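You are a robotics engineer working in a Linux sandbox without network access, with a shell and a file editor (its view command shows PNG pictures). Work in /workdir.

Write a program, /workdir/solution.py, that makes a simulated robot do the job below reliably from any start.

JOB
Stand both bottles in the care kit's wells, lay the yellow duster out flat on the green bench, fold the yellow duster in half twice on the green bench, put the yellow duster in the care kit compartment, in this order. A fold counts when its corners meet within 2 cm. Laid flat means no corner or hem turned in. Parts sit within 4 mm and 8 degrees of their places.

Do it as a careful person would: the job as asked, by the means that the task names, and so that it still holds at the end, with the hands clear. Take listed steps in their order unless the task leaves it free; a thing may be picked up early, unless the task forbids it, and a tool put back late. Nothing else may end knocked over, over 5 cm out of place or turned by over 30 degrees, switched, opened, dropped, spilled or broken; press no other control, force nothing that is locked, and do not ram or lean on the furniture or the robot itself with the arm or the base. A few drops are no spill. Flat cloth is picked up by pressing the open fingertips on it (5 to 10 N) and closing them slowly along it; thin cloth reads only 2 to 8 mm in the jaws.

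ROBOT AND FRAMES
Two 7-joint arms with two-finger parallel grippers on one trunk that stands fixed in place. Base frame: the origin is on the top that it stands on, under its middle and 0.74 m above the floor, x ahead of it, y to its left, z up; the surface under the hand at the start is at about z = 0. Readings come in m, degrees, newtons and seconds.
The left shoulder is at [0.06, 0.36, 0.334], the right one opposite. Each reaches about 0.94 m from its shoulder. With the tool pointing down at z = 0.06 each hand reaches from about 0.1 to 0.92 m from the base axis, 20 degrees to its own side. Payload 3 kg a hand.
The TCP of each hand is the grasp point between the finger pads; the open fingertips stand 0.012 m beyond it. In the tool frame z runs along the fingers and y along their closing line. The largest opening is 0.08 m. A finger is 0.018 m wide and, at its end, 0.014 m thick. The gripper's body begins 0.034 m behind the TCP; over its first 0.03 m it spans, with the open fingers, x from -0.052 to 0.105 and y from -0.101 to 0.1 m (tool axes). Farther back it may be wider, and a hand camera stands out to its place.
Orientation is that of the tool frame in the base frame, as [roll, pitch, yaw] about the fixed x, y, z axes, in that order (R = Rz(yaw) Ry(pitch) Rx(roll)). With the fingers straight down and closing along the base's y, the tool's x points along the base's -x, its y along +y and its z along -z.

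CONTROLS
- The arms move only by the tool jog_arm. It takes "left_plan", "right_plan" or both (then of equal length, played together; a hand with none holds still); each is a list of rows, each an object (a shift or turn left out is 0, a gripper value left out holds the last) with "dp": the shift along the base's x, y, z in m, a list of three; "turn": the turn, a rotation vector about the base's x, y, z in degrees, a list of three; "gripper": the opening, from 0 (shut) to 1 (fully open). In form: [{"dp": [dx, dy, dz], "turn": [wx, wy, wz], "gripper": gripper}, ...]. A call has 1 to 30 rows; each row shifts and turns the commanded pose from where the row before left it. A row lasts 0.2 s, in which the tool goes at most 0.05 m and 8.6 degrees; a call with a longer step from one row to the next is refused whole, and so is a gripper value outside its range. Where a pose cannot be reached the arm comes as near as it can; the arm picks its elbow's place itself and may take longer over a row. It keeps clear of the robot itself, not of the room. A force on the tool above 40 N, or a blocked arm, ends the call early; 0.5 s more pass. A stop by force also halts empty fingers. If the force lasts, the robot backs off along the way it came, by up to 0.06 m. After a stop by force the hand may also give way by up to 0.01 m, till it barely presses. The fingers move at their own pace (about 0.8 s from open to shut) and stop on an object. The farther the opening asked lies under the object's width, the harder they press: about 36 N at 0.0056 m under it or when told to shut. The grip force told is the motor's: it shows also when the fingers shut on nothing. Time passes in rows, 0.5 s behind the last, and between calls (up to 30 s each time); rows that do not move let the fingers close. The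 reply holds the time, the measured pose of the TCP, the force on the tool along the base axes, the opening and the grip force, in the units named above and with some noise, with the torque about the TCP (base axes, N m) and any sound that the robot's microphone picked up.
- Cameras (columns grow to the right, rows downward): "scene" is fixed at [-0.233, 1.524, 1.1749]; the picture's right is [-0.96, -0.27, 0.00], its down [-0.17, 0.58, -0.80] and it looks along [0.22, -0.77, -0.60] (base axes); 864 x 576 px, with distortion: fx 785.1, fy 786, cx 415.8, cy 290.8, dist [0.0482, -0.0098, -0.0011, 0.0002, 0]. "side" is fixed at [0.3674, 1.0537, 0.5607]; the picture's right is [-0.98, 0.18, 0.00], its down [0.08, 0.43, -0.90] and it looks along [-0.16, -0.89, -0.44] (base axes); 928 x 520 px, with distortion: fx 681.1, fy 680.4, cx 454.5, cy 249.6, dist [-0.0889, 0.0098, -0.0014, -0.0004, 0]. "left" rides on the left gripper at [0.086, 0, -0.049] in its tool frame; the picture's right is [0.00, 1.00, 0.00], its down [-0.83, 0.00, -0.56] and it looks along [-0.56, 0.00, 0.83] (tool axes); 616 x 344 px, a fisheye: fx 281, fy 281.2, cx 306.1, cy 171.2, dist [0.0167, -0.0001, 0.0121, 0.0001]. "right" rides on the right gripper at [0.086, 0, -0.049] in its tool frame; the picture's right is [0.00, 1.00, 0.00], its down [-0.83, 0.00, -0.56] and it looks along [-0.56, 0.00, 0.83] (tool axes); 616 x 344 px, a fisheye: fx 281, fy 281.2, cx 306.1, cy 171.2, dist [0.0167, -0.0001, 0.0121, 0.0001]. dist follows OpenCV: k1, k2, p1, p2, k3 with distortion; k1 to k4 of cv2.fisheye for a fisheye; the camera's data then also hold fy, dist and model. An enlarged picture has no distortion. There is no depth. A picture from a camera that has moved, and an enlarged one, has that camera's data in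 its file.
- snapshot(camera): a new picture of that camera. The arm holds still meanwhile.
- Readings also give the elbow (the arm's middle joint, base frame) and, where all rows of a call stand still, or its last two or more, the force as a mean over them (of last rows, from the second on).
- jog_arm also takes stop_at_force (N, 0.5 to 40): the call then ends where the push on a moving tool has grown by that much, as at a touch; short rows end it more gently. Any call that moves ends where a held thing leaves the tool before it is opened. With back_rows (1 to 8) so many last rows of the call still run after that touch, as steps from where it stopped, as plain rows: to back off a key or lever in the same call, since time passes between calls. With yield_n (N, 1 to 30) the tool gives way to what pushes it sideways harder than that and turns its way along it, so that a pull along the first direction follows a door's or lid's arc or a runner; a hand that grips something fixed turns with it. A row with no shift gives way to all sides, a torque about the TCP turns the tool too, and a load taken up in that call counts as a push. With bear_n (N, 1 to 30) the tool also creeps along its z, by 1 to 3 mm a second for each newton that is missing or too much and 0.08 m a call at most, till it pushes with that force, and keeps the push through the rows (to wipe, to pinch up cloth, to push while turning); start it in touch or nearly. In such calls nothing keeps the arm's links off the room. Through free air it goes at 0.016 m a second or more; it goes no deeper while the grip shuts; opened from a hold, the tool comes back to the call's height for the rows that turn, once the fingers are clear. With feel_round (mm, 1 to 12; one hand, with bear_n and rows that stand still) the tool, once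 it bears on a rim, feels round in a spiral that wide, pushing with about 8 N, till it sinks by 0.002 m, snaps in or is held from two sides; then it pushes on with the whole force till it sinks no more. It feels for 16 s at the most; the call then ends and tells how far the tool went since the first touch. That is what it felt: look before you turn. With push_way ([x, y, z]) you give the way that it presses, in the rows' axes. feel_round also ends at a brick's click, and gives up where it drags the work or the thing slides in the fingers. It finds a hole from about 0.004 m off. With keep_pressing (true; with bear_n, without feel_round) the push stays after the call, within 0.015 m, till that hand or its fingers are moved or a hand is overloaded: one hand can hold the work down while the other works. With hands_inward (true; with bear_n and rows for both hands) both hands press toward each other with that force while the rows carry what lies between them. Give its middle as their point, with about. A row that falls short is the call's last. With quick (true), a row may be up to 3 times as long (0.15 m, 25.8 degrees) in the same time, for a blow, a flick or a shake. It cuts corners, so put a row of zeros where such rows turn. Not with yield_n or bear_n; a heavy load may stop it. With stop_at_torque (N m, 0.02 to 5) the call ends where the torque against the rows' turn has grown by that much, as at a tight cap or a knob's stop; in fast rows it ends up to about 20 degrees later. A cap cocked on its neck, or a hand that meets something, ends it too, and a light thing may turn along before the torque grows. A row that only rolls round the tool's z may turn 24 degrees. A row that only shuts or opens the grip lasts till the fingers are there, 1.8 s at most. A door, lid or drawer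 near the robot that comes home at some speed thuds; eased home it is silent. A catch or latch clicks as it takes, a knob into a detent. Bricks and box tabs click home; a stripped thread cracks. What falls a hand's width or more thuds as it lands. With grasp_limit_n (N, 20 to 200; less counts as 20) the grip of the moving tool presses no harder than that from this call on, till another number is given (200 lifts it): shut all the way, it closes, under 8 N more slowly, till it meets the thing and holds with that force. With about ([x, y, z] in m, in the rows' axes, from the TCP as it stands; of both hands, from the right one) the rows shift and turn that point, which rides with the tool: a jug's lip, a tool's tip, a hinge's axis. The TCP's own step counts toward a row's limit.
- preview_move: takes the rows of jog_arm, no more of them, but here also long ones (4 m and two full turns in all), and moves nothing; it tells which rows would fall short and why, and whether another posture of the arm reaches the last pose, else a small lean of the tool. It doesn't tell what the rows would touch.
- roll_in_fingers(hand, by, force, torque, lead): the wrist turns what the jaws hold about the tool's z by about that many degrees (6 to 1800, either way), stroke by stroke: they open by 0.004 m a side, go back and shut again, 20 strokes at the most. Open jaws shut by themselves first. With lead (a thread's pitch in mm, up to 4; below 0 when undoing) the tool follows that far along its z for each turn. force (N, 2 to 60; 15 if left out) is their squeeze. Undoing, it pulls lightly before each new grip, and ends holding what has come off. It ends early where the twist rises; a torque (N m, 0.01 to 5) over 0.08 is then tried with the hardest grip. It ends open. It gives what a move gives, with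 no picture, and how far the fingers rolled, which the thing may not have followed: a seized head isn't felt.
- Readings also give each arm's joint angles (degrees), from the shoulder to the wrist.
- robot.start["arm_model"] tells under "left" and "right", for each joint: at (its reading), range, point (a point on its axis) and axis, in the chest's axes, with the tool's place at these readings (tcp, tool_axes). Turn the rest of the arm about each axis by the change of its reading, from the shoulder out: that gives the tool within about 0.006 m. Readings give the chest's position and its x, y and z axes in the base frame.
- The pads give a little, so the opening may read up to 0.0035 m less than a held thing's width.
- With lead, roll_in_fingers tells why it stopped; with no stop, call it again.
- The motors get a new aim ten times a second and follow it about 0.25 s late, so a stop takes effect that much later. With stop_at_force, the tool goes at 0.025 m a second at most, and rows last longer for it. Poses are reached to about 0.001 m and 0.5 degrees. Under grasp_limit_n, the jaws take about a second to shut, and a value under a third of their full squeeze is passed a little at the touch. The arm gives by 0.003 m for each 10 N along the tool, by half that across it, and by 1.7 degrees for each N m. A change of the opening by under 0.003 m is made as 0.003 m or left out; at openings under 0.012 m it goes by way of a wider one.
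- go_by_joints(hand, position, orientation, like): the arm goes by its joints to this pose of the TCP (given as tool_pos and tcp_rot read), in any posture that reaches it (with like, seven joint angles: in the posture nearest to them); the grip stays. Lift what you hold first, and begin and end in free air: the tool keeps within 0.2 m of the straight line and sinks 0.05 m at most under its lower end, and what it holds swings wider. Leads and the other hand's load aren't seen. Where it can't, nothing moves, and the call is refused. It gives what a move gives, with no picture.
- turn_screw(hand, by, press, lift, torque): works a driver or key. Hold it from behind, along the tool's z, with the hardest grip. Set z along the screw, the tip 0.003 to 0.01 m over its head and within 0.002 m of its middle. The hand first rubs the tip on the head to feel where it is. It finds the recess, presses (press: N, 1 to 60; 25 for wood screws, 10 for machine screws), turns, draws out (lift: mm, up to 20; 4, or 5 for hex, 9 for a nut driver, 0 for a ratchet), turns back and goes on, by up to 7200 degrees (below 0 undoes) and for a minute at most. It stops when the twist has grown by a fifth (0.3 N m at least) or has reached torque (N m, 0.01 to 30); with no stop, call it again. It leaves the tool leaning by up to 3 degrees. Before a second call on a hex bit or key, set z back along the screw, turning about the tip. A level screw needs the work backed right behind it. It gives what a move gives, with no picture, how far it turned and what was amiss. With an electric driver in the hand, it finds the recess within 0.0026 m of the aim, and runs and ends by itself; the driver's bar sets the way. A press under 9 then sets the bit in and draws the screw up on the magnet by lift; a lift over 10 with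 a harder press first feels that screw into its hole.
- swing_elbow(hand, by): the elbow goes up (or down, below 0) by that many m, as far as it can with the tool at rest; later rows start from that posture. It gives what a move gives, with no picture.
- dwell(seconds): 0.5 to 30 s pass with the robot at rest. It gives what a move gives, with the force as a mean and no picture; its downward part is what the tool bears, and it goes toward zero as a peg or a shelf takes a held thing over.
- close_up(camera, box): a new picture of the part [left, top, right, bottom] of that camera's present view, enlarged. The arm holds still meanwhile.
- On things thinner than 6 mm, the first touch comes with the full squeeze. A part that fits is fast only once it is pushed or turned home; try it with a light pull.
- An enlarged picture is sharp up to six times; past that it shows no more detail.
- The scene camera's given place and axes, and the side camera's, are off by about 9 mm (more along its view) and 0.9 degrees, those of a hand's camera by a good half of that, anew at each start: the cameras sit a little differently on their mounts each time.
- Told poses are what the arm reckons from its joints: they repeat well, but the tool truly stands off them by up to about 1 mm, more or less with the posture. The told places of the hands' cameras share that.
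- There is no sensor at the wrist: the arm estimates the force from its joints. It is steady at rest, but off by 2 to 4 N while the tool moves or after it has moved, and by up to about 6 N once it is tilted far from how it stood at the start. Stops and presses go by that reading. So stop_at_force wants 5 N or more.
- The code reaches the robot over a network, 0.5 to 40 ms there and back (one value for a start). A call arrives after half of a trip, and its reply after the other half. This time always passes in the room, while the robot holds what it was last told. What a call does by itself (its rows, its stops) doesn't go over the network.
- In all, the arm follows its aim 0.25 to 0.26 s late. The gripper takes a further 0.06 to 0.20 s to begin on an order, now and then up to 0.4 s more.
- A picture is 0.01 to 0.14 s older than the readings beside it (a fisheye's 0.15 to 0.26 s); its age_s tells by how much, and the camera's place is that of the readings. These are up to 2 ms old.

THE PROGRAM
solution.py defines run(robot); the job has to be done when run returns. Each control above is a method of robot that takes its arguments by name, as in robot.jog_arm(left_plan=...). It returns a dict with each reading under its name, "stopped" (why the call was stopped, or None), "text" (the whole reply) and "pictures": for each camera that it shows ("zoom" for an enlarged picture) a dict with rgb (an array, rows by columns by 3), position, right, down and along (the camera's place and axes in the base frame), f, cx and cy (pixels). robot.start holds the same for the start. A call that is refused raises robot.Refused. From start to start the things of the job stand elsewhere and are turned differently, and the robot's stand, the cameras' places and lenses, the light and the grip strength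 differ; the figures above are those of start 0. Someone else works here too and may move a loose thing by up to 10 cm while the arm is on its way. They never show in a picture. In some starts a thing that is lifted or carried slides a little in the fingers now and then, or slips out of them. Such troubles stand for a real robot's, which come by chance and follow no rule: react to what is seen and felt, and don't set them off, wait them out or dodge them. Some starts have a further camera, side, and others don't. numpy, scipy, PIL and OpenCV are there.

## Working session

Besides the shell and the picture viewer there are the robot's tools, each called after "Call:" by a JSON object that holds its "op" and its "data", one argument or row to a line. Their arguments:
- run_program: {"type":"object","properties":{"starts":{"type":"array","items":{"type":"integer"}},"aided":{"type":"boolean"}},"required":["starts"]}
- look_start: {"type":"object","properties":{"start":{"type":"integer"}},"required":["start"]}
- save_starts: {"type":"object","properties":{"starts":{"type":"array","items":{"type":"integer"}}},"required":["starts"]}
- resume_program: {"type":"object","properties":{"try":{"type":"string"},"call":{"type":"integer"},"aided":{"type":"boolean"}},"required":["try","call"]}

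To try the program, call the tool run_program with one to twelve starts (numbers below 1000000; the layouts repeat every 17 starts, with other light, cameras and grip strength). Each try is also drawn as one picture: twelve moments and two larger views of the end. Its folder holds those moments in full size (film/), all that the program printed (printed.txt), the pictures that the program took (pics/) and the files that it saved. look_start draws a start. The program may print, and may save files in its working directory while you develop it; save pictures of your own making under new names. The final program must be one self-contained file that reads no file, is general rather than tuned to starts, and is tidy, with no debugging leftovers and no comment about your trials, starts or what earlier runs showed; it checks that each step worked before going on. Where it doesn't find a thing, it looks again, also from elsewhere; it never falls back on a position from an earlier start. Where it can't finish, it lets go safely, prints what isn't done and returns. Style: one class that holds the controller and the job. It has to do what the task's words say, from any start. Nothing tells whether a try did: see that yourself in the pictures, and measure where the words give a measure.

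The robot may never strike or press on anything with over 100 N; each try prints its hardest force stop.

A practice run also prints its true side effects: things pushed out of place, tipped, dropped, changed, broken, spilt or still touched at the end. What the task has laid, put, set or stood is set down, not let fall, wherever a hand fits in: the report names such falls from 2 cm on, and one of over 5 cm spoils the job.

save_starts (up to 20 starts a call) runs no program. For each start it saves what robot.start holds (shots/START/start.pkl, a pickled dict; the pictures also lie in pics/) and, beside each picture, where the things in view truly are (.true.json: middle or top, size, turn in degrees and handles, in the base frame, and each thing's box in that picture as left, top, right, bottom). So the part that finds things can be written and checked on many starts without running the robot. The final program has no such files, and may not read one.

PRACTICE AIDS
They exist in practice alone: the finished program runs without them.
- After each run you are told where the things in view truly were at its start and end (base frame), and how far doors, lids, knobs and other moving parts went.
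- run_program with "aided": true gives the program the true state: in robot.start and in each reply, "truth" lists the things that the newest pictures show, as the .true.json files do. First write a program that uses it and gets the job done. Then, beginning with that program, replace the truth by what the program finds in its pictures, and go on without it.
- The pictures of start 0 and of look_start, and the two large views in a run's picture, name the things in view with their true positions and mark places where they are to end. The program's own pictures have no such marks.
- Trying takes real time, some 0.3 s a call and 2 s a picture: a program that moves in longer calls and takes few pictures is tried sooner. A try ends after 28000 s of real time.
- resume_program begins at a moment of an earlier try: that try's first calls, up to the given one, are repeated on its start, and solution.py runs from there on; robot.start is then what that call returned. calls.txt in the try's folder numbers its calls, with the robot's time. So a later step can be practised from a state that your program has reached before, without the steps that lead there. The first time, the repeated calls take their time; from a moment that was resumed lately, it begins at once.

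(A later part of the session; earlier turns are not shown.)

```bash
cd /workdir; sed -n 790,822p runs/076_start207/log.txt | cut -c1-330; grep -n "RES entry" runs/076_start207/log.txt | head -3; cat src/10_math.py
```

```text
  #438 go_by_joints rt=1789 t=722.1
   swing left [ 0.5   0.37  0.3   0.   10.    0.    0.08] [ -1.262 -10.614   0.    133.745  -0.235  66.869  -1.143] [-0.8, -10.4, -0.5, 133.5, -0.4, 67.1, -0.9] [ 0.001  0.001  0.     0.091  0.2   -0.099  0.   ] None
  #439 close_up rt=1790 t=None
   kit score 0.11889639450150519 [ 0.28  -0.356 -6.3  ] [(array([ 0.284, -0.358, -6.36 ]), np.float32(0.3549138)), (array([ 0.285, -0.358, -6.3  ]), np.float32(0.40954712))]
  option 16.6 0 {'right': array([ 0.203, -0.109,  0.014, 98.509, 20.   ,  0.   ,  0.078])}
  #440 go_by_joints rt=1793 t=725.2
   swing right [ 0.203 -0.109  0.1   98.509 20.     0.     0.078] [ 63.975  -4.416  -0.    164.373 -18.278  38.16  -18.327] [59.9, -4.4, 4.4, 164.4, -17.9, 38.3, -18.6] [-0.    -0.    -0.     0.109  0.2    0.096  0.002] None
  #441 jog_arm rt=1794 t=726.0 | r1 [0.2029, -0.1096, 0.0634] F=[-1.4, -0.2, 0.5] o=0.0799 g=0.0
  #442 preview_move rt=1795 t=None
RES preview right hand would fall short: row 5, 6 (row 5: the arm would meet the robot's body; short by 0.044 m and 4.0 degrees; another posture of the arm reaches the last pose)
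  option 19.9 1 {'right': array([ 0.203, -0.109,  0.014, 98.509, 20.   ,  0.   ,  0.078])}
  #443 jog_arm rt=1796 t=727.5 | r1 [0.2037, -0.108, 0.0997] F=[-1.9, 0.5, 0.0] o=0.0799 g=0.0
  #444 go_by_joints rt=1797 t=728.5
   swing right [ 0.203 -0.109  0.1   98.509 20.     0.     0.078] [ 63.975  -4.416  -0.    164.373 -18.278  38.16  -18.327] [58.8, -4.3, 5.3, 164.3, -17.7, 38.0, -18.8] [ 0.     0.001 -0.     0.091  0.     0.     0.   ] None
  #445 jog_arm rt=1798 t=729.2 | r1 [0.2035, -0.1083, 0.0641] F=[-1.1, 1.0, 0.4] o=0.0799 g=0.1
  #446 preview_move rt=1799 t=None
RES preview right hand would fall short: row 6 (row 6: joint 4 at its end (1 is at the shoulder); short by 0.055 m and 85.0 degrees; another posture of the arm reaches the last pose)
  option 23.9 0 {'left': array([  0.203,  -0.109,   0.014, -81.491,  10.   ,   0.   ,   0.078])}
  #447 jog_arm rt=1800 t=729.9 | r1 [0.2039, -0.1083, 0.0999] F=[-1.7, 1.1, -0.5] o=0.0799 g=0.0
  #448 go_by_joints rt=1802 t=732.7
   swing right [ 0.5  -0.37  0.3   0.   10.    0.    0.08] [ -1.185 -10.624  -0.    133.758  -0.219  66.857  -1.079] [-0.3, -10.6, -0.8, 133.6, -0.4, 67.1, -1.1] [ 0.     0.     0.     0.1    0.1   -0.    -0.002] None
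  #449 go_by_joints rt=1805 t=735.5
   swing left [  0.203  -0.109   0.1   -81.491  10.      0.      0.078] [ 73.267  17.741   0.    132.176  -2.212  40.006  -6.398] [73.4, 17.9, -0.1, 132.0, -2.6, 40.3, -6.1] [-0.     0.    -0.001 -0.127  0.3   -0.198  0.002] None
  #450 jog_arm rt=1805 t=736.3 | l1 [0.2032, -0.1085, 0.0631] F=[2.2, -1.8, -1.6] o=0.0799 g=0.1 | r1 [0.5006, -0.3696, 0.3004] F=[-1.6, -0.4, 0.7] o=0.0799 g=0.1
  #451 preview_move rt=1806 t=None
RES preview left hand would fall short: row 4, 5, 6 (row 4: the arm would meet the robot's body; short by 0.018 m and 0.0 degrees; no clear posture reaches the last pose from here; it does with the tool turned by [-12.0, 8.0, -4.0] degrees about the base axes)
  option 27.4 1 {'left': array([  0.203,  -0.109,   0.014, -81.491,  10.   ,   0.   ,   0.078])}
  #452 jog_arm rt=1807 t=737.0 | l1 [0.2029, -0.1085, 0.1003] F=[1.9, -1.3, 0.0] o=0.0799 g=0.1
  #453 jog_arm rt=1808 t=738.1 | l1 [0.2035, -0.1085, 0.0626] F=[1.2, 0.5, 0.1] o=0.0799 g=0.0
  #454 preview_move rt=1808 t=None
RES preview left hand would fall short: row 5, 6 (row 5: the arm would meet the robot's body; short by 0.037 m and 4.0 degrees; no clear posture reaches the last pose from here; it does with the tool turned by [-13.0, 6.0, -4.0] degrees about the base axes)
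  #455 jog_arm rt=1809 t=739.5 | l4 [0.2037, -0.1083, 0.0997] F=[2.2, -0.4, -1.6] o=0.0799 g=0.0
RES entry 18.5 (array([ 0.253, -0.43 ]), 105, 0.08) 0 ['right']
520:RES entry 19.6 (array([ 0.253, -0.43 ]), 105, 0.08) 0 ['right']
582:RES entry 18.2 (array([ 0.254, -0.43 ]), 105, 0.08) 0 ['right']
642:RES entry 17.9 (array([ 0.253, -0.429]), 105, 0.08) 0 ['right']


def unit(vectors):
    return np.asarray(vectors, float) / np.maximum(np.linalg.norm(vectors, axis=-1, keepdims=True), 1e-9)


def dot(one, other):
    return np.sum(one * other, axis=-1)


def angle_between(one, other):
    return np.degrees(np.arccos(np.clip(dot(one, other), -1, 1)))


def heading(degrees):
    return np.array([np.cos(np.radians(degrees)), np.sin(np.radians(degrees))])


def bearing(vector):
    return float(np.degrees(np.arctan2(vector[1], vector[0])))


def across(vector):
    return np.array([-vector[1], vector[0]])


def wrapped(degrees, period=360.0):
    return (degrees + period / 2) % period - period / 2


def turned(vectors, degrees):
    """Plane vectors turned about the vertical."""
    along = heading(degrees)
    return np.asarray(vectors, float) @ np.array([along, across(along)])


def raised(points, z):
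    """Plane points at height z."""
    points = np.asarray(points, float)
    return np.concatenate([points, np.broadcast_to(z, points.shape[:-1])[..., None]], axis=-1)


def grid(*axes):
    return np.stack(np.meshgrid(*axes, indexing='ij'), axis=-1).reshape(-1, len(axes))


def pose_of(xy, z, yaw=0.0, pitch=0.0, roll=0.0, opening=FULL_OPENING):
    return np.array([xy[0], xy[1], z, yaw, pitch, roll, opening], float)


def changed(pose, xy=None, z=None, yaw=None, pitch=None, roll=None, opening=None):
    pose = np.array(pose, float)
    for place, value in zip((slice(0, 2), 2, 3, 4, 5, 6), (xy, z, yaw, pitch, roll, opening)):
        if value is not None:
            pose[..., place] = value
    return pose


def shut(legs):
    return [{hand: changed(pose, opening=0.0) for hand, pose in leg.items()} for leg in legs]


def rotation_of(pose):
    yaw, pitch, roll = np.moveaxis(pose[..., 3:6], -1, 0)
    turn = Rotation.from_rotvec(np.stack([0 * yaw, 0 * yaw, yaw], axis=-1), degrees=True)
    return turn * Rotation.from_rotvec(np.stack([-roll, pitch, 0 * yaw], axis=-1), degrees=True) * FINGERS_DOWN


def oriented(pose, rotation):
    """The pose with this orientation, and a yaw close to its own."""
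    up = -rotation.apply([0, 0, 1])
    lean = unit(up[:2]) * np.degrees(np.arccos(np.clip(up[2], -1, 1)))
    upright = rotation_of(pose_of((0, 0), 0, 0, *lean)).inv() * rotation
    yaw = pose[3] + wrapped(-upright.as_rotvec(degrees=True)[2] - pose[3])
    return changed(pose, None, None, yaw, *turned(lean, -yaw))


def tipped(pose, toward, degrees):
    """The pose turned about its TCP so that the wrist goes toward a direction in the plane."""
    return oriented(pose, Rotation.from_rotvec(raised(across(toward), 0.0) * degrees, degrees=True) * rotation_of(pose))


def drawn_back(pose, distance):
    """The pose moved back along the fingers."""
    pose = np.array(pose, float)
    pose[..., :3] -= distance * rotation_of(pose).apply([0, 0, 1])
    return pose


def shoulder_of(hand):
    return np.array([0.06, 0.36 * SIDE[hand], 0.334])


def enclosing_balls(hand, places, axes, openings, wrist, elbow):
    """Balls (x, y, z, radius) that enclose an arm in each of several postures."""
    local = np.repeat(HAND_BALLS[None, :, :3], len(places), axis=0)
    local[:, :2, 1] = np.outer(openings / 2 + 0.006, [-1, 1])
    links = [wrist + (elbow - wrist) * share for share in np.linspace(0, 1, 6)] + [(elbow + shoulder_of(hand)) / 2]
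    centres = np.concatenate([places[:, None] + local @ axes.transpose(0, 2, 1), np.stack(links, axis=1)], axis=1)
    radii = np.concatenate([HAND_BALLS[:, 3], LINK_RADII])
    return np.concatenate([centres, np.broadcast_to(radii[:, None], centres.shape[:2] + (1,))], axis=2)


def arm_balls(hand, poses):
    """The arm's balls at each pose with the elbow up, how far (about m) its joints are from trouble,
    and by how many degrees its forearm is twisted."""
    poses = np.atleast_2d(poses)
    axes, shoulder = rotation_of(poses).as_matrix(), shoulder_of(hand)
    fingers = axes[:, :, 2]
    top = poses[:, :3] - HAND_LENGTH * fingers
    forearm = unit(top - shoulder - [0, 0, UPPER_ARM])
    for _ in range(3):
        hinge = unit(np.cross(forearm, fingers))
        wrist = top + WRIST_OFFSET * np.cross(hinge, fingers)
        span, line = np.linalg.norm(wrist - shoulder, axis=1, keepdims=True), unit(wrist - shoulder)
        normal = unit(np.cross([0, 0, 1], line))
        foot = (UPPER_ARM ** 2 - FOREARM ** 2 + span ** 2) / (2 * span)
        elbow = shoulder + foot * line + np.sqrt(np.maximum(UPPER_ARM ** 2 - foot ** 2, 0)) * np.cross(line, normal)
        forearm = unit(wrist - elbow + FOREARM_KINK * np.cross(normal, wrist - elbow))
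    rough = poses[:, 3] - np.degrees(np.arctan2(line[:, 1], line[:, 0]))
    turn = np.degrees(np.arctan2(dot(hinge, -axes[:, :, 0]), dot(hinge, axes[:, :, 1])))
    turn, bend = SIDE[hand] * (rough + wrapped(turn - rough)), angle_between(forearm, fingers)
    twist = angle_between(hinge, normal)
    degrees = np.min([turn + 195, 105 - turn, bend - 14, 165 - bend, 115 - twist], axis=0)
    slack = np.min([span[:, 0] - SPAN_RANGE[0], SPAN_RANGE[1] - span[:, 0], degrees / 500], axis=0)
    return enclosing_balls(hand, poses[:, :3], axes, poses[:, 6], wrist, elbow), slack, twist


def ball_gap(one, other):
    """The least distance between two sets of balls, for each pose."""
    apart = np.linalg.norm(one[..., :, None, :3] - other[..., None, :, :3], axis=-1)
    return (apart - one[..., :, None, 3] - other[..., None, :, 3]).min(axis=(-2, -1))


def rays_of(view, pixels):
    """Directions, in the camera's axes, in which these pixels look."""
    pixels = np.asarray(pixels, float).reshape(-1, 2)
    flat = (pixels - [view['cx'], view['cy']]) / [view['f'], view.get('fy', view['f'])]
    if view.get('model') == 'fisheye':
        flat = cv2.fisheye.undistortPoints(flat[None], np.eye(3), np.array(view['dist'], float))[0]
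    rays = np.column_stack([flat, np.ones(len(flat))])
    return rays / np.linalg.norm(rays, axis=1, keepdims=True)


def pixels_of(view, points):
    """Where points of the base frame show in a picture."""
    local = (np.asarray(points, float) - view['place']) @ view['axes']
    flat = local[..., :2] / np.maximum(local[..., 2:], 1e-3)
    if view.get('model') == 'fisheye':
        radius = np.maximum(np.linalg.norm(flat, axis=-1, keepdims=True), 1e-9)
        angle = np.arctan(radius)
        flat = flat / radius * angle * np.polyval([*view['dist'][3::-1], 1.0], angle ** 2)
    return flat * [view['f'], view.get('fy', view['f'])] + [view['cx'], view['cy']]


def on_level(view, pixels, z):
    """The points (x, y) at height z that these pixels show."""
    rays = rays_of(view, pixels) @ view['axes'].T
    reach = (z - view['place'][2]) / np.minimum(rays[:, 2:], -1e-3)
    return view['place'][:2] + rays[:, :2] * reach


def top_view(view, image, origin, shape, cell, z=0.0, fill=0.0):
    """An image of this view redrawn from above at height z: rows along x, columns along y."""
    x, y = np.meshgrid(*(origin[i] + cell * np.arange(shape[i]) for i in (0, 1)), indexing='ij')
    pixels = pixels_of(view, np.dstack([x, y, np.full_like(x, z)])).astype(np.float32)
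    return cv2.remap(image.astype(np.float32), pixels[..., 0], pixels[..., 1], cv2.INTER_LINEAR,
                     borderValue=(fill,) * 4)


def disc(radius):
    return cv2.getStructuringElement(cv2.MORPH_ELLIPSE, (2 * radius + 1, 2 * radius + 1))


def blurred(image, sigma):
    return cv2.GaussianBlur(image.astype(np.float32), (0, 0), sigma)


def peak_of(scores):
    """Row and column of the highest score, to a fraction of a cell; None if it lies on the rim."""
    row, column = np.unravel_index(np.argmax(scores), scores.shape)
    if not (0 < row < scores.shape[0] - 1 and 0 < column < scores.shape[1] - 1):
        return None
    lines = (scores[row - 1:row + 2, column], scores[row, column - 1:column + 2])
    return np.array([row, column]) + [0.5 * (a - c) / min(a - 2 * b + c, -1e-9) for a, b, c in lines]


def sampled(view, image, points):
    """The image's values at the places where these points show; 0 outside the picture."""
    pixels = pixels_of(view, points).astype(np.float32)
    flat = pixels.reshape(-1, 2)
    values = [cv2.remap(image, part[None, :, 0], part[None, :, 1], cv2.INTER_LINEAR)[0]
              for part in np.array_split(flat, len(flat) // 30000 + 1)]
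    return np.concatenate(values).reshape(pixels.shape[:-1] + image.shape[2:])


def edge_strength(view, points, normals, gap):
    """The mean change of colour across an outline; points has the outline on its last but one axis."""
    inner, outer = (sampled(view, view['smooth'], points + side * gap * normals) for side in (-1, 1))
    seen = np.minimum(inner[..., 3], outer[..., 3]) > 0.99
    return np.mean(np.sqrt(np.linalg.norm((inner - outer)[..., :3], axis=-1)) * seen, axis=-1)


def climbed(score, start, steps, reach=3):
    """Searches ever finer grids around start for the values of highest score(candidates, gap)."""
    best = np.array(start, float)
    for scale in (1.0, 0.4, 0.15):
        candidates = best + grid(*[np.arange(-reach, reach + 1) * step * scale for step in steps])
        scores = score(candidates, max(steps[0] * scale, 0.0006))
        best = candidates[np.argmax(scores)]
    return best, scores.max()
```

```bash
cd /workdir/tmp; cat off.py; echo ----; cat fc2.py; echo ----; cat cu.py; echo; ls ../runs/*/c*F2.pkl | wc -l; ls ../runs/*/c*F1?.pkl | wc -l; cat ../dev/v.sh; cat ../dev/e_f2.py | head -80
```

```text
import sys,os,pickle,glob,time,numpy as np,cv2
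os.chdir('/workdir/tmp'); sys.path[:0]=['/workdir','/workdir/dev']
import solution; from solution import *
from fake import Fake
from mont import mont
def loadn(f):
    d=pickle.load(open(f,'rb')); sid=int(f.split('start')[1].split('/')[0])
    st=pickle.load(open(f'/workdir/shots/{sid if sid<20 else 0}/start.pkl','rb'))
    j=Job(Spy(Fake(st))); j.trailing=None
    j.kit,j.bottles,j.walls,j.room,j.camera_error,j.bench_colour=d['kit'],d['bottles'],d['walls'],d['room'].astype(np.float32),d['err'],d['bench']
    j.robot.truth['yellow duster']=d['truth']
    v=d['view']; j.add_colours(v); v['smooth'][v['hidden'],3]=0
    m=j.cloth_mask(v,0.001); o=max(cv2.findContours(m,cv2.RETR_EXTERNAL,cv2.CHAIN_APPROX_NONE)[0],key=len); o=MAP_ORIGIN+0.001*o[:,0,::-1]
    j.duster=j.described(v,o)
    j.aim={h:j.resting(h) for h in HANDS}
    for h in HANDS:
        j.robot.r.s[h+'_tool_pos']=j.aim[h][:3].tolist(); j.robot.r.s[h+'_tcp_rot']=rotation_of(j.aim[h]).as_euler('xyz',degrees=True).tolist()
    j.raise_elbows=lambda:None; j.duster_place=j.duster['middle']
    return j,j.duster,d
----
import pickle,numpy as np,sys
sys.path[:0]=['/workdir']
from solution import unit,across,angle_between,dot
np.set_printoptions(precision=0,suppress=True,linewidth=200)
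def gap(du,corner,k=2,lim=32):
    o=du['outline']; a,b=o-np.roll(o,k,0),np.roll(o,-k,0)-o
    turn=np.degrees(np.arctan2(a[:,0]*b[:,1]-a[:,1]*b[:,0],dot(a,b)))
    tips=o[(turn>lim)&(turn>=np.max([np.roll(turn,s) for s in(-1,1)],0))&(np.linalg.norm(o-corner,axis=1)<0.08)]
    return np.linalg.norm(tips[:,None]-tips,axis=2).max() if len(tips) else 1
seen=set()
for kind in('F1','F2'):
  R=[]
  for f,w,du,C in pickle.load(open('folds.pkl','rb')):
    D=np.linalg.norm(C[:,None]-C,axis=2)*1000
    fr=du['frame']; s=du['size']
    key=(f.split('/')[0],tuple((D/4).round().ravel()))
    if key in seen: continue
    if kind=='F1' and 0.12<s[0]<0.2 and s[1]>0.27 and w in('F1','before'):
        ends=[fr[np.argmin(np.linalg.norm(fr-c[:2],axis=1))] for c in C]
        i=np.argmax(D[0]>100) ; t=[np.sort(D[k])[1] for k in (0,i)]
        R.append((max(t),f,np.array(t),np.array([gap(du,ends[k]) for k in(0,i)])*1000,s*1000,round(du['fill'],3),du['sides']*1000,round(du['waviness']*1000,1),round(du['relief'],2))); seen.add(key)
    if kind=='F2' and s[0]>0.12 and s[1]<0.21:
        c=fr[np.argmin(np.linalg.norm(fr-C[:,:2].mean(0),axis=1))]
        R.append((D.max(),f,w,round(max(D[0,1],D[1,2],D[2,3],D[3,0])),round(gap(du,c)*1000),np.array([gap(du,p) for p in fr])*1000,s*1000,round(du['fill'],3),round(du['area'],3),round(du['waviness']*1000,1))); seen.add(key)
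  for r in sorted(R,key=lambda r:r[0]): print(kind,round(r[0]),r[1].replace('_start','.')[:-4],*r[2:])
----
import sys; from off import *
out=[]
for i,f in enumerate(sorted(sum((glob.glob(g) for g in sys.argv[2:]),[]))):
    d=pickle.load(open(f,'rb')); v=d['view']; C=np.array(d['truth']['own_corners'])
    h=float(sys.argv[1]); c=np.asarray(d['point'])[:2] if 'F1' in f else C[:,:2].mean(0); cell=2*h/400
    im=np.clip(top_view(v,v['rgb'],c-h,(400,400),cell,0.004),0,255).astype(np.uint8)[...,::-1].copy()
    P=on_level(v,pixels_of(v,C),0.004)
    for k,p in enumerate(P): cv2.circle(im,tuple(int(round(t)) for t in ((p[:2]-c+h)/cell)[::-1]),2,(0,0,255),-1,cv2.LINE_AA)
    D=np.linalg.norm(C[:,None]-C,axis=2)*1000
    lab=f"{f.split('start')[1][:7]} "+(f"{max(D[0,1],D[1,2],D[2,3],D[3,0]):.0f}/{D.max():.0f}" if 'F2' in f else f"{np.sort(D[np.argmin(np.linalg.norm(C[:,:2]-c,axis=1))])[1]:.0f}")
    cv2.putText(im,lab,(3,20),0,0.7,(255,255,255),2,cv2.LINE_AA); out.append(im)
while len(out)%5: out.append(out[0]*0)
cv2.imwrite('a.png',np.vstack([np.hstack(out[i:i+5]) for i in range(0,len(out),5)]))

26
26
#!/bin/bash
# v.sh BED 'dict' [experiment]
cd /workdir; echo "V = $2" > dev/v.py; dev/build.sh dev/state_$1.py dev/v.py ${3:-dev/e_f2.py}
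BED = {212: ((0.406, 0.09, -90.613), (0.405, -0.034, 89.387)), 205: ((0.357, 0.084, -93.935), (0.348, -0.04, 86.065))}
def corners(j, tag):
    j.robot.snapshot(camera='scene')
    C = np.array(j.robot.truth['yellow duster']['own_corners'])
    if tag in ():
        for h in HANDS:
            z = j.robot.close_up(camera=h, box=[246, 200, 366, 344])['pictures']['zoom']['rgb']
            cv2.imwrite(f'peek_{tag}_{h}.jpg', z[..., ::-1])
    log('RES', tag, (C * 1000).round().astype(int).tolist())
    return C
def peek(j, tag):
    cam = 'side'
    p = j.robot.snapshot(camera=cam)['pictures'][cam]
    d = np.array([0.38, -0.03, 0.02]) - p['position']
    u, v = (p['f'] * d @ p['right'] / (d @ p['along']) + p['cx'], p['f'] * d @ p['down'] / (d @ p['along']) + p['cy'])
    z = j.robot.close_up(camera=cam, box=[int(u - 60), int(v - 35), int(u + 60), int(v + 35)])['pictures']['zoom']['rgb']
    cv2.imwrite(f'peek_{tag}.jpg', z[..., ::-1])
def run(robot):
    j = resumed(robot)
    log('RES variant', V)
    poses = {h: pose_of(p[:2], 0.014, p[2], -18, opening=0.074) for h, p in zip(HANDS, BED[j.robot.id])}
    j.aim = {h: changed(p, z=0.03) for h, p in poses.items()}
    j.aim = {h: j.measured(h) for h in HANDS}
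    width = V.get('w', (0.074, 0.074)); dy = V.get('dy', (0, 0))
    poses = {h: changed(p, p[:2] + [0, d], opening=w, pitch=V.get('pitch', -18)) for (h, p), w, d in zip(poses.items(), width, dy)}
    forward = heading(0)
    stops = j.fold_stops((0.32 - np.mean(width)) / 2, 4 * LAYER)
    if 'tail' in V: stops = stops[:4] + [(a, b + 4 * LAYER) for a, b in V['tail']]
    legs = [j.astride(point[:2], forward, point[2], -12, V.get('tip', 12)) for point in j.path_to(np.array([0.45, 0]), forward, stops)]
    hold = V.get('hold', 0.0)
    legs = [{h: changed(p, opening=hold) for h, p in leg.items()} for leg in legs]
    if V.get('mode') == 'old':
        j.pinch(poses, 0.016, depth=V.get('depth', 0.003))
    else:
        pressed = j.press(poses, 0.016, V.get('depth', 0.003))
        log('RES torque', [(j.state[h + '_wrist_force'], j.state[h + '_torque'], j.measured(h)[4:6]) for h in HANDS])
        if V.get('mode') == 'bear':
            j.move({h: changed(p, opening=hold) for h, p in pressed.items()}, {'rows': 6}, bear_n=V['bear'])
        else:
            j.move({h: changed(p, opening=V.get('first', hold)) for h, p in pressed.items()}, {'rows': V.get('rows', 4)})
            if 'first' in V: j.move({h: changed(p, z=p[2] + 0.002, opening=hold) for h, p in pressed.items()}, {'rows': 3})
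    corners(j, 'closed')
    low, high = ({hand: changed(pose, z=z, opening=hold) for hand, pose in poses.items()} for z in (0.11, legs[0][LEFT][2]))
    j.move({**low, 'step': 0.012}, high, legs[0], step=0.02)
    corners(j, 'hanging')
    legs = legs[1:]
    j.move({**legs[0], 'step': 0.02}, {'rows': 3}, *legs[1:-1], step=V.get('speed', 0.1), quick=True)
    j.move(legs[-1], {'rows': 1}, step=0.02)

    opened = [{hand: changed(pose, pose[:2] + forward * ahead, pose[2] + rise, opening=opening)
               for hand, pose in legs[-1].items()} for ahead, rise, opening in V.get('release', ((0.006, 0, 0.024), (SWEEP, 0.002, 0.024)))]
    j.move(*opened[:-1], {'rows': 2})

    j.move({**opened[-1], 'step': V.get('sweep', 0.01)})
    j.move({hand: changed(pose, z=TRAVEL_HEIGHT) for hand, pose in opened[-1].items()})
    C = corners(j, 'laid')
    D = np.linalg.norm(C[:, None] - C, axis=2) * 1000
    log('RES RESULT', np.round([D[0, 1], D[2, 3], D[1, 2], D[3, 0], D[0, 2], D[1, 3]]), 'rt', round(time.time() - j.robot.t0))
    if V.get('square'):
        j.duster = dict(area=0); j.note = lambda *a, **k: None
        for k in range(V['square']):
            y = C[:, 1].min() + 0.016
            x0, x1 = C[:, 0].min() - 0.02, C[:, 0].max() - 0.009 + V.get('over', 0.0)
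            track = np.array([pose_of((x, y), 0.014, 0, opening=0.006) for x in (x0, x1)])
            legs = j.approach(j.plans_for([(0, [track], [0])], STEADY), 50)[1]
            (hand, pose), = j.press(legs[0], 0.01, 0.0003).items()
            log('RES push', hand, pose, j.state[hand + '_wrist_force'])
            j.move({hand: changed(legs[1][hand], z=pose[2])}, {'rows': 2}, step=V.get('pace', 0.004))
            corners(j, 'pushed'); peek(j, f'a{k}')
            j.move({hand: changed(j.aim[hand], j.aim[hand][:2] - [0.015, 0], pose[2] + 0.002)}, {hand: changed(j.aim[hand], j.aim[hand][:2] - [0.02, 0], 0.1)}, step=0.02)
            C = corners(j, 'left'); peek(j, f'b{k}')
            D = np.linalg.norm(C[:, None] - C, axis=2) * 1000
            log('RES RESULT', np.round([D[0, 1], D[2, 3], D[1, 2], D[3, 0], D[0, 2], D[1, 3]]), 'rt', round(time.time() - j.robot.t0))
```

```bash
cd /workdir; for s in runs/076_start*; do echo "$s: $(grep 'RES note' $s/log.txt | awk '{printf "%s(%.2f,%s) ", $4, $6, $NF}')"; done | cut -c1-900
```

```text
runs/076_start204: hang(0.13,151) hang(0.27,235) hem(0.31,330) hang(0.27,507) tips(0.30,598) hem(0.26,702) hang(0.30,836) hem(0.30,910) hem(0.73,1141) wipe(0.84,1249) tug(0.81,1287) hem(0.85,1337) tug(0.99,1445) fold1(1.00,1496) F1(0.51,1591) fold2(0.51,1600) F2(0.26,1766) hang(0.26,1786) hem(0.29,1874) hang(0.29,2036) hang(0.33,2126) hem(0.32,2242) 
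runs/076_start205: hang(0.17,135) hem(0.39,274) hem(0.82,415) tug(0.90,534) hem(0.93,576) fold1(1.01,678) F1(0.49,774) fold2(0.49,787) F2(0.25,923) hang(0.25,949) hang(0.21,1053) tips(0.27,1151) hem(0.33,1249) hem(0.51,1465) wipe(0.94,1587) tug(0.94,1615) tug(0.98,1651) fold1(1.00,1691) F1(0.51,1795) fold2(0.51,1808) F2(0.28,1975) hang(0.28,2003) hang(0.14,2112) tips(0.26,2244) 
runs/076_start206: hang(0.16,124) hem(0.47,209) hang(0.38,361) hang(0.30,443) hem(0.46,553) wipe(0.82,666) wipe(0.84,693) hem(0.84,719) wipe(0.82,825) wipe(0.86,851) hem(0.87,883) wipe(0.94,981) tug(0.94,1011) hem(0.99,1056) tug(0.97,1177) fold1(1.00,1214) F1(0.51,1329) fold2(0.51,1342) F2(0.26,1507) hang(0.26,1529) hem(0.32,1621) hem(0.38,1759) hang(0.42,2005) hang(0.26,2098) hang(0.34,2198) hem(0.38,2268) 
runs/076_start207: hang(0.17,189) hang(0.32,270) hang(0.25,384) hem(0.36,466) hang(0.33,607) hem(0.32,676) hem(0.42,797) hem(0.48,1004) wipe(0.98,1118) tug(0.99,1150) fold1(1.02,1188) F1(0.51,1281) fold2(0.51,1293) F2(0.26,1477) slide(0.26,1497) F2(0.26,1535) slide(0.26,1574) F2(0.26,1596) slide(0.26,1634) F2(0.26,1661) slide(0.26,1698) F2(0.26,1722) slide(0.26,1758) F2(0.26,1781) slide(0.26,1814) F2(0.26,1838) slide(0.26,1876) F2(0.26,1901) slide(0.26,1939) F2(0.26,1962) slide(0.26,2000) hang(0.26,2041) hem(0.34,2161) 
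runs/076_start209: hang(0.14,212) hang(0.39,311) tips(0.33,394) hem(0.41,508) tug(0.89,654) wipe(0.93,689) hem(0.93,724) wipe(0.89,830) hem(0.91,859) wipe(0.86,955) hem(0.86,997) hem(0.92,1126) wipe(0.98,1234) hem(0.98,1267) fold1(0.99,1378) F1(0.50,1478) hem(0.50,1514) wipe(0.77,1620) hem(0.79,1662) wipe(0.73,1791) wipe(0.75,1817) tug(0.74,1851) hem(0.76,1907) wipe(0.87,2042) wipe(0.90,2072) hem(0.92,2110) wipe(0.96,2225) hem(0.96,2262) wipe(0.86,2376) 
runs/076_start211: hang(0.15,181) hang(0.26,290) tips(0.35,373) hang(0.32,483) tips(0.38,558) hem(0.35,658) hem(0.38,846) wipe(0.78,964) hem(0.80,1004) tug(0.85,1196) tug(0.96,1253) hem(0.96,1311) tug(0.93,1427) fold1(0.99,1462) F1(0.50,1544) hem(0.50,1576) hem(0.34,1817) hem(0.33,1975) hang(0.44,2281) 
runs/076_start212: hang(0.17,139) hem(0.44,232) hem(0.42,387) hem(0.67,649) tug(0.98,737) fold1(0.99,774) F1(0.51,873) fold2(0.51,883) F2(0.27,1063) hang(0.27,1089) hem(0.28,1205) hem(0.29,1487) hem(0.32,1709) hang(0.32,1971) hem(0.33,2072) hang(0.30,2264) 
runs/076_start213: hang(0.17,142) hem(0.32,240) hem(0.37,371) hem(0.60,527) tug(0.84,638) tug(0.88,676) hem(0.89,722) tug(0.81,845) tug(0.80,889) hem(0.81,925) fold1(1.00,1054) F1(0.51,1159) fold2(0.51,1168) F2(0.26,1321) hang(0.26,1347) hang(0.20,1451) hang(0.17,1547) tips(0.28,1662) hem(0.50,1816) wipe(0.92,1924) hang(0.95,2000) hem(0.39,2077) tug(0.83,2223) tug(0.87,2267) wipe(0.89,2307) 
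runs/076_start215: hang(0.16,126) hem(0.26,220) hang(0.35,534) hang(0.34,625) tips(0.30,708) hang(0.26,822) hang(0.26,911) hem(0.28,1003) hem(0.66,1190) hem(0.46,1273) wipe(0.79,1480) wipe(0.79,1504) hem(0.79,1539) wipe(0.87,1697) tug(0.92,1732) tug(0.92,1765) hem(0.98,1799) tug(0.96,1909) fold1(1.00,1941) F1(0.18,2035) hem(0.19,2064) 
runs/076_start218: hang(0.18,129) tips(0.38,224) hang(0.30,333) hem(0.48,428) hem(0.46,581) hem(0.47,717) hem(0.47,845) tug(0.91,951) tug(0.92,988) hem(0.96,1030) tug(0.93,1159) tug(0.98,1195) hem(0.97,1242) wipe(0.92,1400) tug(0.93,1433) tug(0.93,1469) hem(0.94,1513) wipe(0.84,1665) hem(0.86,1700) wipe(0.97,1804) wipe(0.97,1833) hem(0.98,1870) wipe(0.99,1967) tug(0.99,1994) hem(0.99,2026) wipe(0.94,2151) hem(0.94,2187) fold1(1.00,2273) F1(0.50,2372) fold2(0.50,2387) F2(0.25,2573) slide(0.25,2592) F2(0.25,2641) drag(0.25,2661) IN(0.23,2752) slide(0.23,2761) IN(0.23,2790) DONE(0.23,2795) 
runs/076_start219: hang(0.19,131) hang(0.41,236) hem(0.32,303) hang(0.34,564) tips(0.30,664) hem(0.39,772) hem(0.75,969) wipe(0.90,1088) tug(0.90,1120) tug(0.93,1165) wipe(0.94,1205) hem(0.97,1258) wipe(0.85,1408) tug(0.84,1441) tug(0.87,1485) hem(0.92,1527) tug(0.96,1654) fold1(1.01,1694) F1(0.51,1792) fold2(0.51,1802) F2(0.24,1941) slide(0.24,1958) F2(0.24,1992) drag(0.24,2006) IN(0.23,2078) DONE(0.23,2082) 
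runs/076_start220: hang(0.15,124) hang(0.28,218) hang(0.22,304) hang(0.26,399) tips(0.28,509) hem(0.46,619) wipe(0.70,772) tug(0.70,818) hem(0.70,855) tug(0.82,974) tug(0.83,1015) hem(0.82,1061) tug(0.97,1181) tug(0.99,1221) fold1(1.00,1258) F1(0.52,1373) hem(0.52,1407) hang(0.22,1500) hang(0.22,1584) tips(0.33,1681) hem(0.42,1766) wipe(0.73,1876) hem(0.72,1909) tug(0.85,2023) hem(0.88,2073) wipe(0.95,2214) tug(0.95,2236) fold1(1.00,2271) F1(0.51,2376) fold2(0.51,2392) F2(0.28,2540) 
```

```bash
cd /workdir; for s in runs/07[7-9]_* runs/08*; do echo "== $s"; grep -E "RES (variant|closed|hanging|laid|RESULT)" $s/log.txt | cut -c5-170; done
```

```text
== runs/078_start212
variant {'mode': 'old'}
closed [[277, -52, 1], [526, -57, 1], [525, -57, 6], [281, -51, 3]]
hanging [[222, -87, 52], [245, -79, 47], [247, -82, 53], [221, -84, 54]]
laid [[326, -90, 3], [328, -83, 2], [333, -86, 1], [342, -96, 6]]
RESULT [ 7. 14.  6. 17.  8. 20.] rt 148
== runs/079_start212
variant {}
closed [[274, -48, 1], [529, -53, 1], [529, -53, 6], [283, -51, 3]]
hanging [[230, -84, 37], [240, -79, 47], [245, -82, 54], [236, -67, 60]]
laid [[308, -88, 1], [325, -78, 1], [334, -82, 1], [328, -84, 7]]
RESULT [20.  9. 10. 21. 27.  9.] rt 132
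== runs/080_start212
variant {'hold': 0.0075}
closed [[278, -50, 1], [529, -53, 1], [529, -53, 6], [286, -53, 3]]
hanging [[211, -100, 54], [234, -82, 47], [238, -84, 54], [210, -103, 70]]
laid [[323, -97, 1], [328, -73, 1], [335, -80, 2], [338, -99, 2]]
RESULT [25. 19. 10. 15. 21. 28.] rt 112
== runs/081_start212
variant {'hold': 0.0095, 'dy': (0, 0.003)}
closed [[272, -49, 1], [532, -52, 1], [532, -53, 6], [279, -51, 3]]
hanging [[281, -14, 1], [517, -14, 1], [514, -15, 6], [294, -18, 3]]
laid [[306, -3, 1], [520, -20, 1], [517, -20, 6], [318, -7, 3]]
RESULT [215. 199.   6.  13. 212. 202.] rt 96
== runs/082_start212
variant {}
closed [[278, -50, 1], [529, -53, 1], [529, -53, 6], [285, -53, 3]]
hanging [[225, -88, 55], [237, -79, 48], [240, -84, 58], [217, -90, 67]]
laid [[328, -89, 4], [326, -78, 1], [340, -84, 1], [335, -89, 6]]
RESULT [12.  9. 15.  7. 13. 15.] rt 134
== runs/083_start212
variant {'hold': 0.005, 'w': (0.079, 0.079), 'rows': 1}
closed [[266, -54, 1], [528, -54, 1], [528, -54, 5], [280, -58, 3]]
hanging [[220, -79, 15], [241, -77, 45], [243, -80, 51], [229, -90, 51]]
laid [[319, -76, 1], [322, -72, 1], [339, -83, 3], [327, -98, 1]]
RESULT [ 5. 19. 20. 23. 21. 26.] rt 106
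== runs/084_start212
variant {'hold': 0.005, 'w': (0.05, 0.05), 'rows': 1}
closed [[267, -55, 1], [543, -54, 1], [543, -54, 5], [274, -56, 3]]
hanging [[204, -68, 33], [224, -67, 32], [222, -79, 51], [202, -76, 48]]
laid [[295, -69, 19], [312, -62, 3], [320, -84, 6], [305, -76, 16]]
RESULT [24. 20. 24. 13. 32. 20.] rt 94
== runs/085_start212
variant {'w': (0.079, 0.079), 'rows': 1, 'depth': 0.006}
closed [[283, -54, 1], [528, -53, 1], [529, -53, 5], [297, -58, 3]]
hanging [[235, -78, 39], [244, -79, 45], [248, -83, 52], [217, -76, 60]]
laid [[332, -93, 3], [338, -89, 1], [349, -92, 1], [356, -102, 6]]
RESULT [ 7. 13. 11. 26. 17. 23.] rt 131
== runs/086_start212
variant {'w': (0.074, 0.074), 'rows': 1, 'depth': 0.006}
closed [[281, -52, 1], [528, -53, 1], [529, -53, 6], [291, -55, 3]]
hanging [[227, -82, 47], [242, -79, 48], [246, -84, 56], [224, -85, 58]]
laid [[319, -76, 1], [349, -72, 3], [364, -78, 1], [327, -80, 12]]
RESULT [30. 39. 16. 14. 45. 25.] rt 128
== runs/087_start212
variant {'rows': 1, 'depth': 0.004, 'square': 2}
closed [[281, -53, 1], [528, -54, 1], [529, -54, 6], [289, -53, 3]]
hanging [[226, -96, 53], [241, -78, 48], [244, -83, 56], [224, -88, 59]]
laid [[323, -82, 1], [327, -64, 1], [339, -71, 1], [329, -77, 4]]
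RESULT [18. 12. 14.  8. 19. 13.] rt 132
RESULT [18. 12. 13.  5. 17. 14.] rt 161
RESULT [18. 12. 13.  5. 17. 14.] rt 182
```

```bash
cd /workdir; grep -B4 "RES pinch" runs/076_start219/log.txt | grep -v "^--" | cut -c1-215 | head -70
```

```text
  #46 jog_arm rt=143 t=63.2 | l1 [0.3974, 0.4687, 0.0163] F=[-1.8, 0.3, 10.2] o=0.0502 g=0.1
  #47 jog_arm rt=172 t=70.9 | l9 [0.3999, 0.4693, 0.0168] F=[-0.4, -2.1, 9.7] o=0.0053 g=6.5
  #48 jog_arm rt=178 t=72.2 | l4 [0.4, 0.4702, 0.0171] F=[0.7, -1.6, 3.8] o=0.0046 g=4.9
  #49 jog_arm rt=184 t=73.5 | l4 [0.3993, 0.4697, 0.0177] F=[1.6, -0.6, 1.2] o=0.0026 g=28.1
RES pinch 0 {'left': (0.0026, 28.1, array([  0.397,   0.469, -54.393,  20.   ,   0.05 ]))}
  !! stopped in row 9 (left hand): the force on the tool changed by as much as was asked; the commanded pose now lies on the row's line, as far along as the tool got [] q=[3.9, 22.8, 3.3, 146.3, 19.2, 18.6, 26.4] [-
touch {'left': np.float64(0.0022)}
  #60 jog_arm rt=247 t=94.1 | l1 [0.4682, 0.3095, 0.0152] F=[-0.9, -0.6, 4.4] o=0.0495 g=0.2
  #61 jog_arm rt=256 t=97.7 | l9 [0.4664, 0.3117, 0.0151] F=[-1.4, -2.1, 4.0] o=0.0076 g=22.5
RES pinch 0 {'left': (0.0076, 22.5, array([ 0.468,  0.309, 38.028, 10.   ,  0.05 ]))}
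  #75 jog_arm rt=320 t=122.8 | l1 [0.4662, 0.3051, 0.0152] F=[1.0, 0.6, 3.8] o=0.0442 g=0.7 | r1 [0.3573, 0.0649, 0.016] F=[1.9, 0.9, 5.9] o=0.0439 g=0.1
  #76 jog_arm rt=348 t=132.0 | l9 [0.4644, 0.3068, 0.0156] F=[-1.1, 0.4, 5.6] o=0.002 g=27.6 | r9 [0.3559, 0.0664, 0.0162] F=[1.3, -1.3, 2.9] o=0.0043 g=5.4
  #77 jog_arm rt=353 t=133.3 | r4 [0.3561, 0.0665, 0.0164] F=[0.3, -0.3, 2.5] o=0.0043 g=5.0
  #78 jog_arm rt=358 t=134.6 | r4 [0.3561, 0.0666, 0.0175] F=[-0.8, -0.2, -0.7] o=0.004 g=4.6
RES pinch 0 {'left': (0.002, 27.4, array([ 0.467,  0.305, 44.889, 10.   ,  0.044])), 'right': (0.004, 4.6, array([ 0.357,  0.065, 21.707, 10.   ,  0.044]))}
touch {'right': np.float64(0.0041)}
  #83 jog_arm rt=380 t=140.9 | r1 [0.3568, 0.0649, 0.0166] F=[0.5, -0.9, 6.0] o=0.037 g=1.1
  #84 jog_arm rt=408 t=149.2 | r9 [0.357, 0.0663, 0.0166] F=[1.6, 0.4, 5.6] o=0.0046 g=5.5
  #85 jog_arm rt=412 t=150.5 | r4 [0.3565, 0.0667, 0.0169] F=[1.7, 1.4, 2.5] o=0.004 g=5.1
RES pinch 1 {'right': (0.004, 5.1, array([ 0.357,  0.065, 21.707, 10.   ,  0.037]))}
  !! stopped in row 5 (right hand): the force on the tool changed by as much as was asked; the commanded pose now lies on the row's line, as far along as the tool got [] q=[4.3, 22.4, 3.5, 147.0, 22.6, 18.0, 30.6] [
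touch {'right': np.float64(0.0032)}
  #90 jog_arm rt=434 t=156.8 | r1 [0.3571, 0.065, 0.016] F=[-1.8, -1.3, 6.6] o=0.0304 g=0.5
  #91 jog_arm rt=461 t=164.9 | r9 [0.3576, 0.0666, 0.0157] F=[0.1, -1.9, 7.2] o=0.0026 g=4.3
RES pinch 2 {'right': (0.0026, 4.3, array([ 0.357,  0.065, 21.707, 10.   ,  0.03 ]))}
  !! stopped in row 9 (left hand): the force on the tool changed by as much as was asked; the commanded pose now lies on the row's line, as far along as the tool got [] q=[30.5, 18.3, 2.0, 153.4, 13.7, 27.8, 6.9] [-
touch {'left': np.float64(0.0025)}
  #112 jog_arm rt=572 t=197.0 | l1 [0.334, 0.1771, 0.016] F=[-1.2, -0.6, 8.3] o=0.0498 g=0.0
  #113 jog_arm rt=605 t=209.4 | l9 [0.3351, 0.1795, 0.0159] F=[-0.1, -2.6, 6.3] o=0.004 g=5.1
RES pinch 0 {'left': (0.004, 5.1, array([  0.334,   0.177, -12.281,  20.   ,   0.05 ]))}
  !! stopped in row 5 (left hand): the force on the tool changed by as much as was asked; the commanded pose now lies on the row's line, as far along as the tool got [] q=[1.9, 18.6, -1.2, 152.3, -14.9, 28.4, -8.3] 
touch {'right': np.float64(0.0002), 'left': np.float64(0.0028)}
  #127 jog_arm rt=676 t=237.7 | l1 [0.3962, 0.3627, 0.0162] F=[0.0, -0.1, 7.9] o=0.0495 g=0.0 | r1 [0.4297, 0.019, 0.0123] F=[0.8, -1.1, -0.5] o=0.0502 g=0.1
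  #128 jog_arm rt=712 t=250.9 | l9 [0.3972, 0.364, 0.0162] F=[-0.2, -2.6, 8.8] o=0.0033 g=4.9 | r9 [0.4274, 0.0193, 0.0124] F=[0.7, 0.8, 0.4] o=0.004 g=10.8
RES pinch 0 {'right': (0.004, 10.8, array([ 0.429,  0.019, 86.872,  0.   ,  0.05 ])), 'left': (0.0033, 4.9, array([  0.396,   0.363, -23.388,  20.   ,   0.05 ]))}
  !! stopped in row 5 (left hand): the force on the tool changed by as much as was asked; the commanded pose now lies on the row's line, as far along as the tool got [] q=[-8.4, 25.9, -0.5, 137.8, 0.5, 26.4, -2.1] [
touch {'right': np.float64(0.0032), 'left': np.float64(0.0046)}
  #144 jog_arm rt=796 t=282.3 | l1 [0.5038, 0.4298, 0.0171] F=[0.3, 0.8, 8.1] o=0.0498 g=0.2 | r1 [0.3731, 0.2438, 0.0153] F=[0.0, 0.1, -0.4] o=0.0439 g=0.0
  #145 jog_arm rt=843 t=299.9 | l9 [0.5029, 0.4328, 0.0175] F=[0.4, -0.5, 8.6] o=0.004 g=27.9 | r9 [0.3714, 0.2456, 0.0155] F=[1.8, 3.1, 1.8] o=0.0 g=0.8
RES pinch 0 {'right': (0.0, 0.8, array([ 0.373,  0.243, 45.548,  0.   ,  0.044])), 'left': (0.004, 27.9, array([ 0.503,  0.43 ,  7.156, 10.   ,  0.05 ]))}
  #149 jog_arm rt=859 t=305.5 | r5 [0.3731, 0.2441, 0.0153] F=[-1.2, 0.4, 0.2] o=0.0505 g=0.0
touch {'right': np.float64(0.0033)}
  #150 jog_arm rt=861 t=306.2 | r1 [0.3731, 0.244, 0.0152] F=[-1.1, 0.5, 0.4] o=0.0505 g=0.0
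  #151 jog_arm rt=886 t=314.2 | r9 [0.3711, 0.2463, 0.0158] F=[0.5, -0.1, 0.1] o=0.0026 g=3.8
RES pinch 1 {'right': (0.0026, 3.8, array([ 0.373,  0.243, 45.548,  0.   ,  0.051]))}
  !! stopped in row 5 (left hand): the force on the tool changed by as much as was asked; the commanded pose now lies on the row's line, as far along as the tool got [] q=[30.5, 38.0, 1.3, 113.7, 7.1, 37.3, 24.4] [6
touch {'right': np.float64(0.0023), 'left': np.float64(0.0026)}
  #175 jog_arm rt=984 t=353.4 | l1 [0.5393, 0.0536, 0.0153] F=[0.1, -1.3, 3.6] o=0.0436 g=0.0 | r1 [0.2686, 0.096, 0.0149] F=[0.1, 0.4, 4.9] o=0.0436 g=0.6
  #176 jog_arm rt=1010 t=362.4 | l9 [0.5388, 0.0556, 0.0152] F=[1.0, -0.6, 4.5] o=0.003 g=6.4 | r9 [0.2696, 0.0975, 0.0151] F=[-0.6, 0.8, 4.9] o=0.003 g=7.1
RES pinch 0 {'right': (0.003, 7.1, array([  0.268,   0.095, -22.87 ,  10.   ,   0.044])), 'left': (0.003, 6.4, array([ 0.539,  0.054, -1.175, 10.   ,  0.044]))}
  #248 jog_arm rt=1268 t=481.7 | r5 [0.2719, 0.0687, 0.015] F=[-0.5, -1.5, 4.9] o=0.0436 g=0.0
touch {'left': np.float64(0.0028), 'right': np.float64(0.002)}
  #249 jog_arm rt=1270 t=482.4 | l1 [0.4404, 0.3089, 0.0161] F=[-0.4, 0.8, 10.5] o=0.0439 g=0.0 | r1 [0.2718, 0.0687, 0.015] F=[-0.4, -1.4, 4.8] o=0.0436 g=0.1
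  #250 jog_arm rt=1308 t=495.4 | l9 [0.4416, 0.3073, 0.0159] F=[-2.0, 1.3, 6.5] o=0.0026 g=27.9 | r9 [0.2706, 0.0697, 0.015] F=[0.7, -0.6, 4.1] o=0.003 g=3.1
RES pinch 0 {'left': (0.0026, 27.9, array([   0.44 ,    0.309, -125.809,  -20.   ,    0.044])), 'right': (0.003, 3.1, array([ 0.271,  0.069, 54.191, 10.   ,  0.044]))}
  #312 jog_arm rt=1537 t=594.3 | l5 [0.4556, 0.3033, 0.0162] F=[-2.2, -2.0, 5.7] o=0.0439 g=0.1
touch {'right': np.float64(0.0024), 'left': np.float64(0.0025)}
  #313 jog_arm rt=1539 t=595.0 | l1 [0.4556, 0.3033, 0.0162] F=[-2.2, -2.0, 5.5] o=0.0439 g=0.0 | r1 [0.3279, 0.0364, 0.015] F=[-1.1, 0.8, 3.2] o=0.0439 g=0.0
  #314 jog_arm rt=1577 t=608.3 | l9 [0.4543, 0.3043, 0.0162] F=[0.3, -1.6, 5.9] o=0.003 g=5.6 | r9 [0.326, 0.0377, 0.0151] F=[-0.5, -0.5, 3.4] o=0.003 g=7.3
RES pinch 0 {'right': (0.003, 7.3, array([ 0.328,  0.036, 62.5  , 10.   ,  0.044])), 'left': (0.003, 5.6, array([ 0.455,  0.303, 65.896, 20.   ,  0.044]))}
  !! stopped in row 6 (right hand): the force on the tool changed by as much as was asked; the commanded pose now lies on the row's line, as far along as the tool got [] q=[1.3, 23.1, 3.0, 143.6, 42.5, 26.6, 29.0] [
touch {'left': np.float64(0.003), 'right': np.float64(0.0021)}
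  #351 jog_arm rt=1706 t=663.5 | l1 [0.4675, 0.315, 0.0163] F=[-0.5, -1.9, 6.6] o=0.0439 g=0.0 | r1 [0.351, 0.0611, 0.0149] F=[1.1, -1.7, 3.3] o=0.0436 g=0.2
  #352 jog_arm rt=1730 t=672.1 | l9 [0.4654, 0.316, 0.0163] F=[-2.1, -1.1, 4.9] o=0.0023 g=27.6 | r9 [0.3484, 0.0625, 0.0148] F=[0.6, -0.7, 4.5] o=0.003 g=2.8
RES pinch 0 {'left': (0.0023, 27.6, array([ 0.467,  0.315, 65.358, 20.   ,  0.044])), 'right': (0.003, 2.8, array([ 0.351,  0.061, 65.358, 10.   ,  0.044]))}
  !! stopped in row 7 (right hand): the force on the tool changed by as much as was asked; the commanded pose now lies on the row's line, as far along as the tool got [] q=[29.2, 22.2, 0.1, 146.6, 82.3, 15.7, -141.3
touch {'left': np.float64(0.0029), 'right': np.float64(0.0037)}
  #375 jog_arm rt=1826 t=713.1 | l1 [0.4212, 0.1906, 0.0161] F=[0.2, -1.5, 5.6] o=0.0739 g=0.0 | r1 [0.4216, 0.0674, 0.0168] F=[-0.4, 1.8, 7.4] o=0.0736 g=0.1
  #376 jog_arm rt=1868 t=723.4 | l9 [0.4246, 0.1904, 0.0161] F=[-0.9, -4.4, 7.4] o=0.0043 g=28.4 | r9 [0.4183, 0.0674, 0.0168] F=[-0.1, 4.5, 7.5] o=0.0076 g=14.5
RES pinch 0 {'left': (0.0043, 28.4, array([  0.421,   0.191, -89.727, -18.   ,   0.074])), 'right': (0.0076, 14.5, array([  0.421,   0.067,  90.273, -18.   ,   0.074]))}
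```

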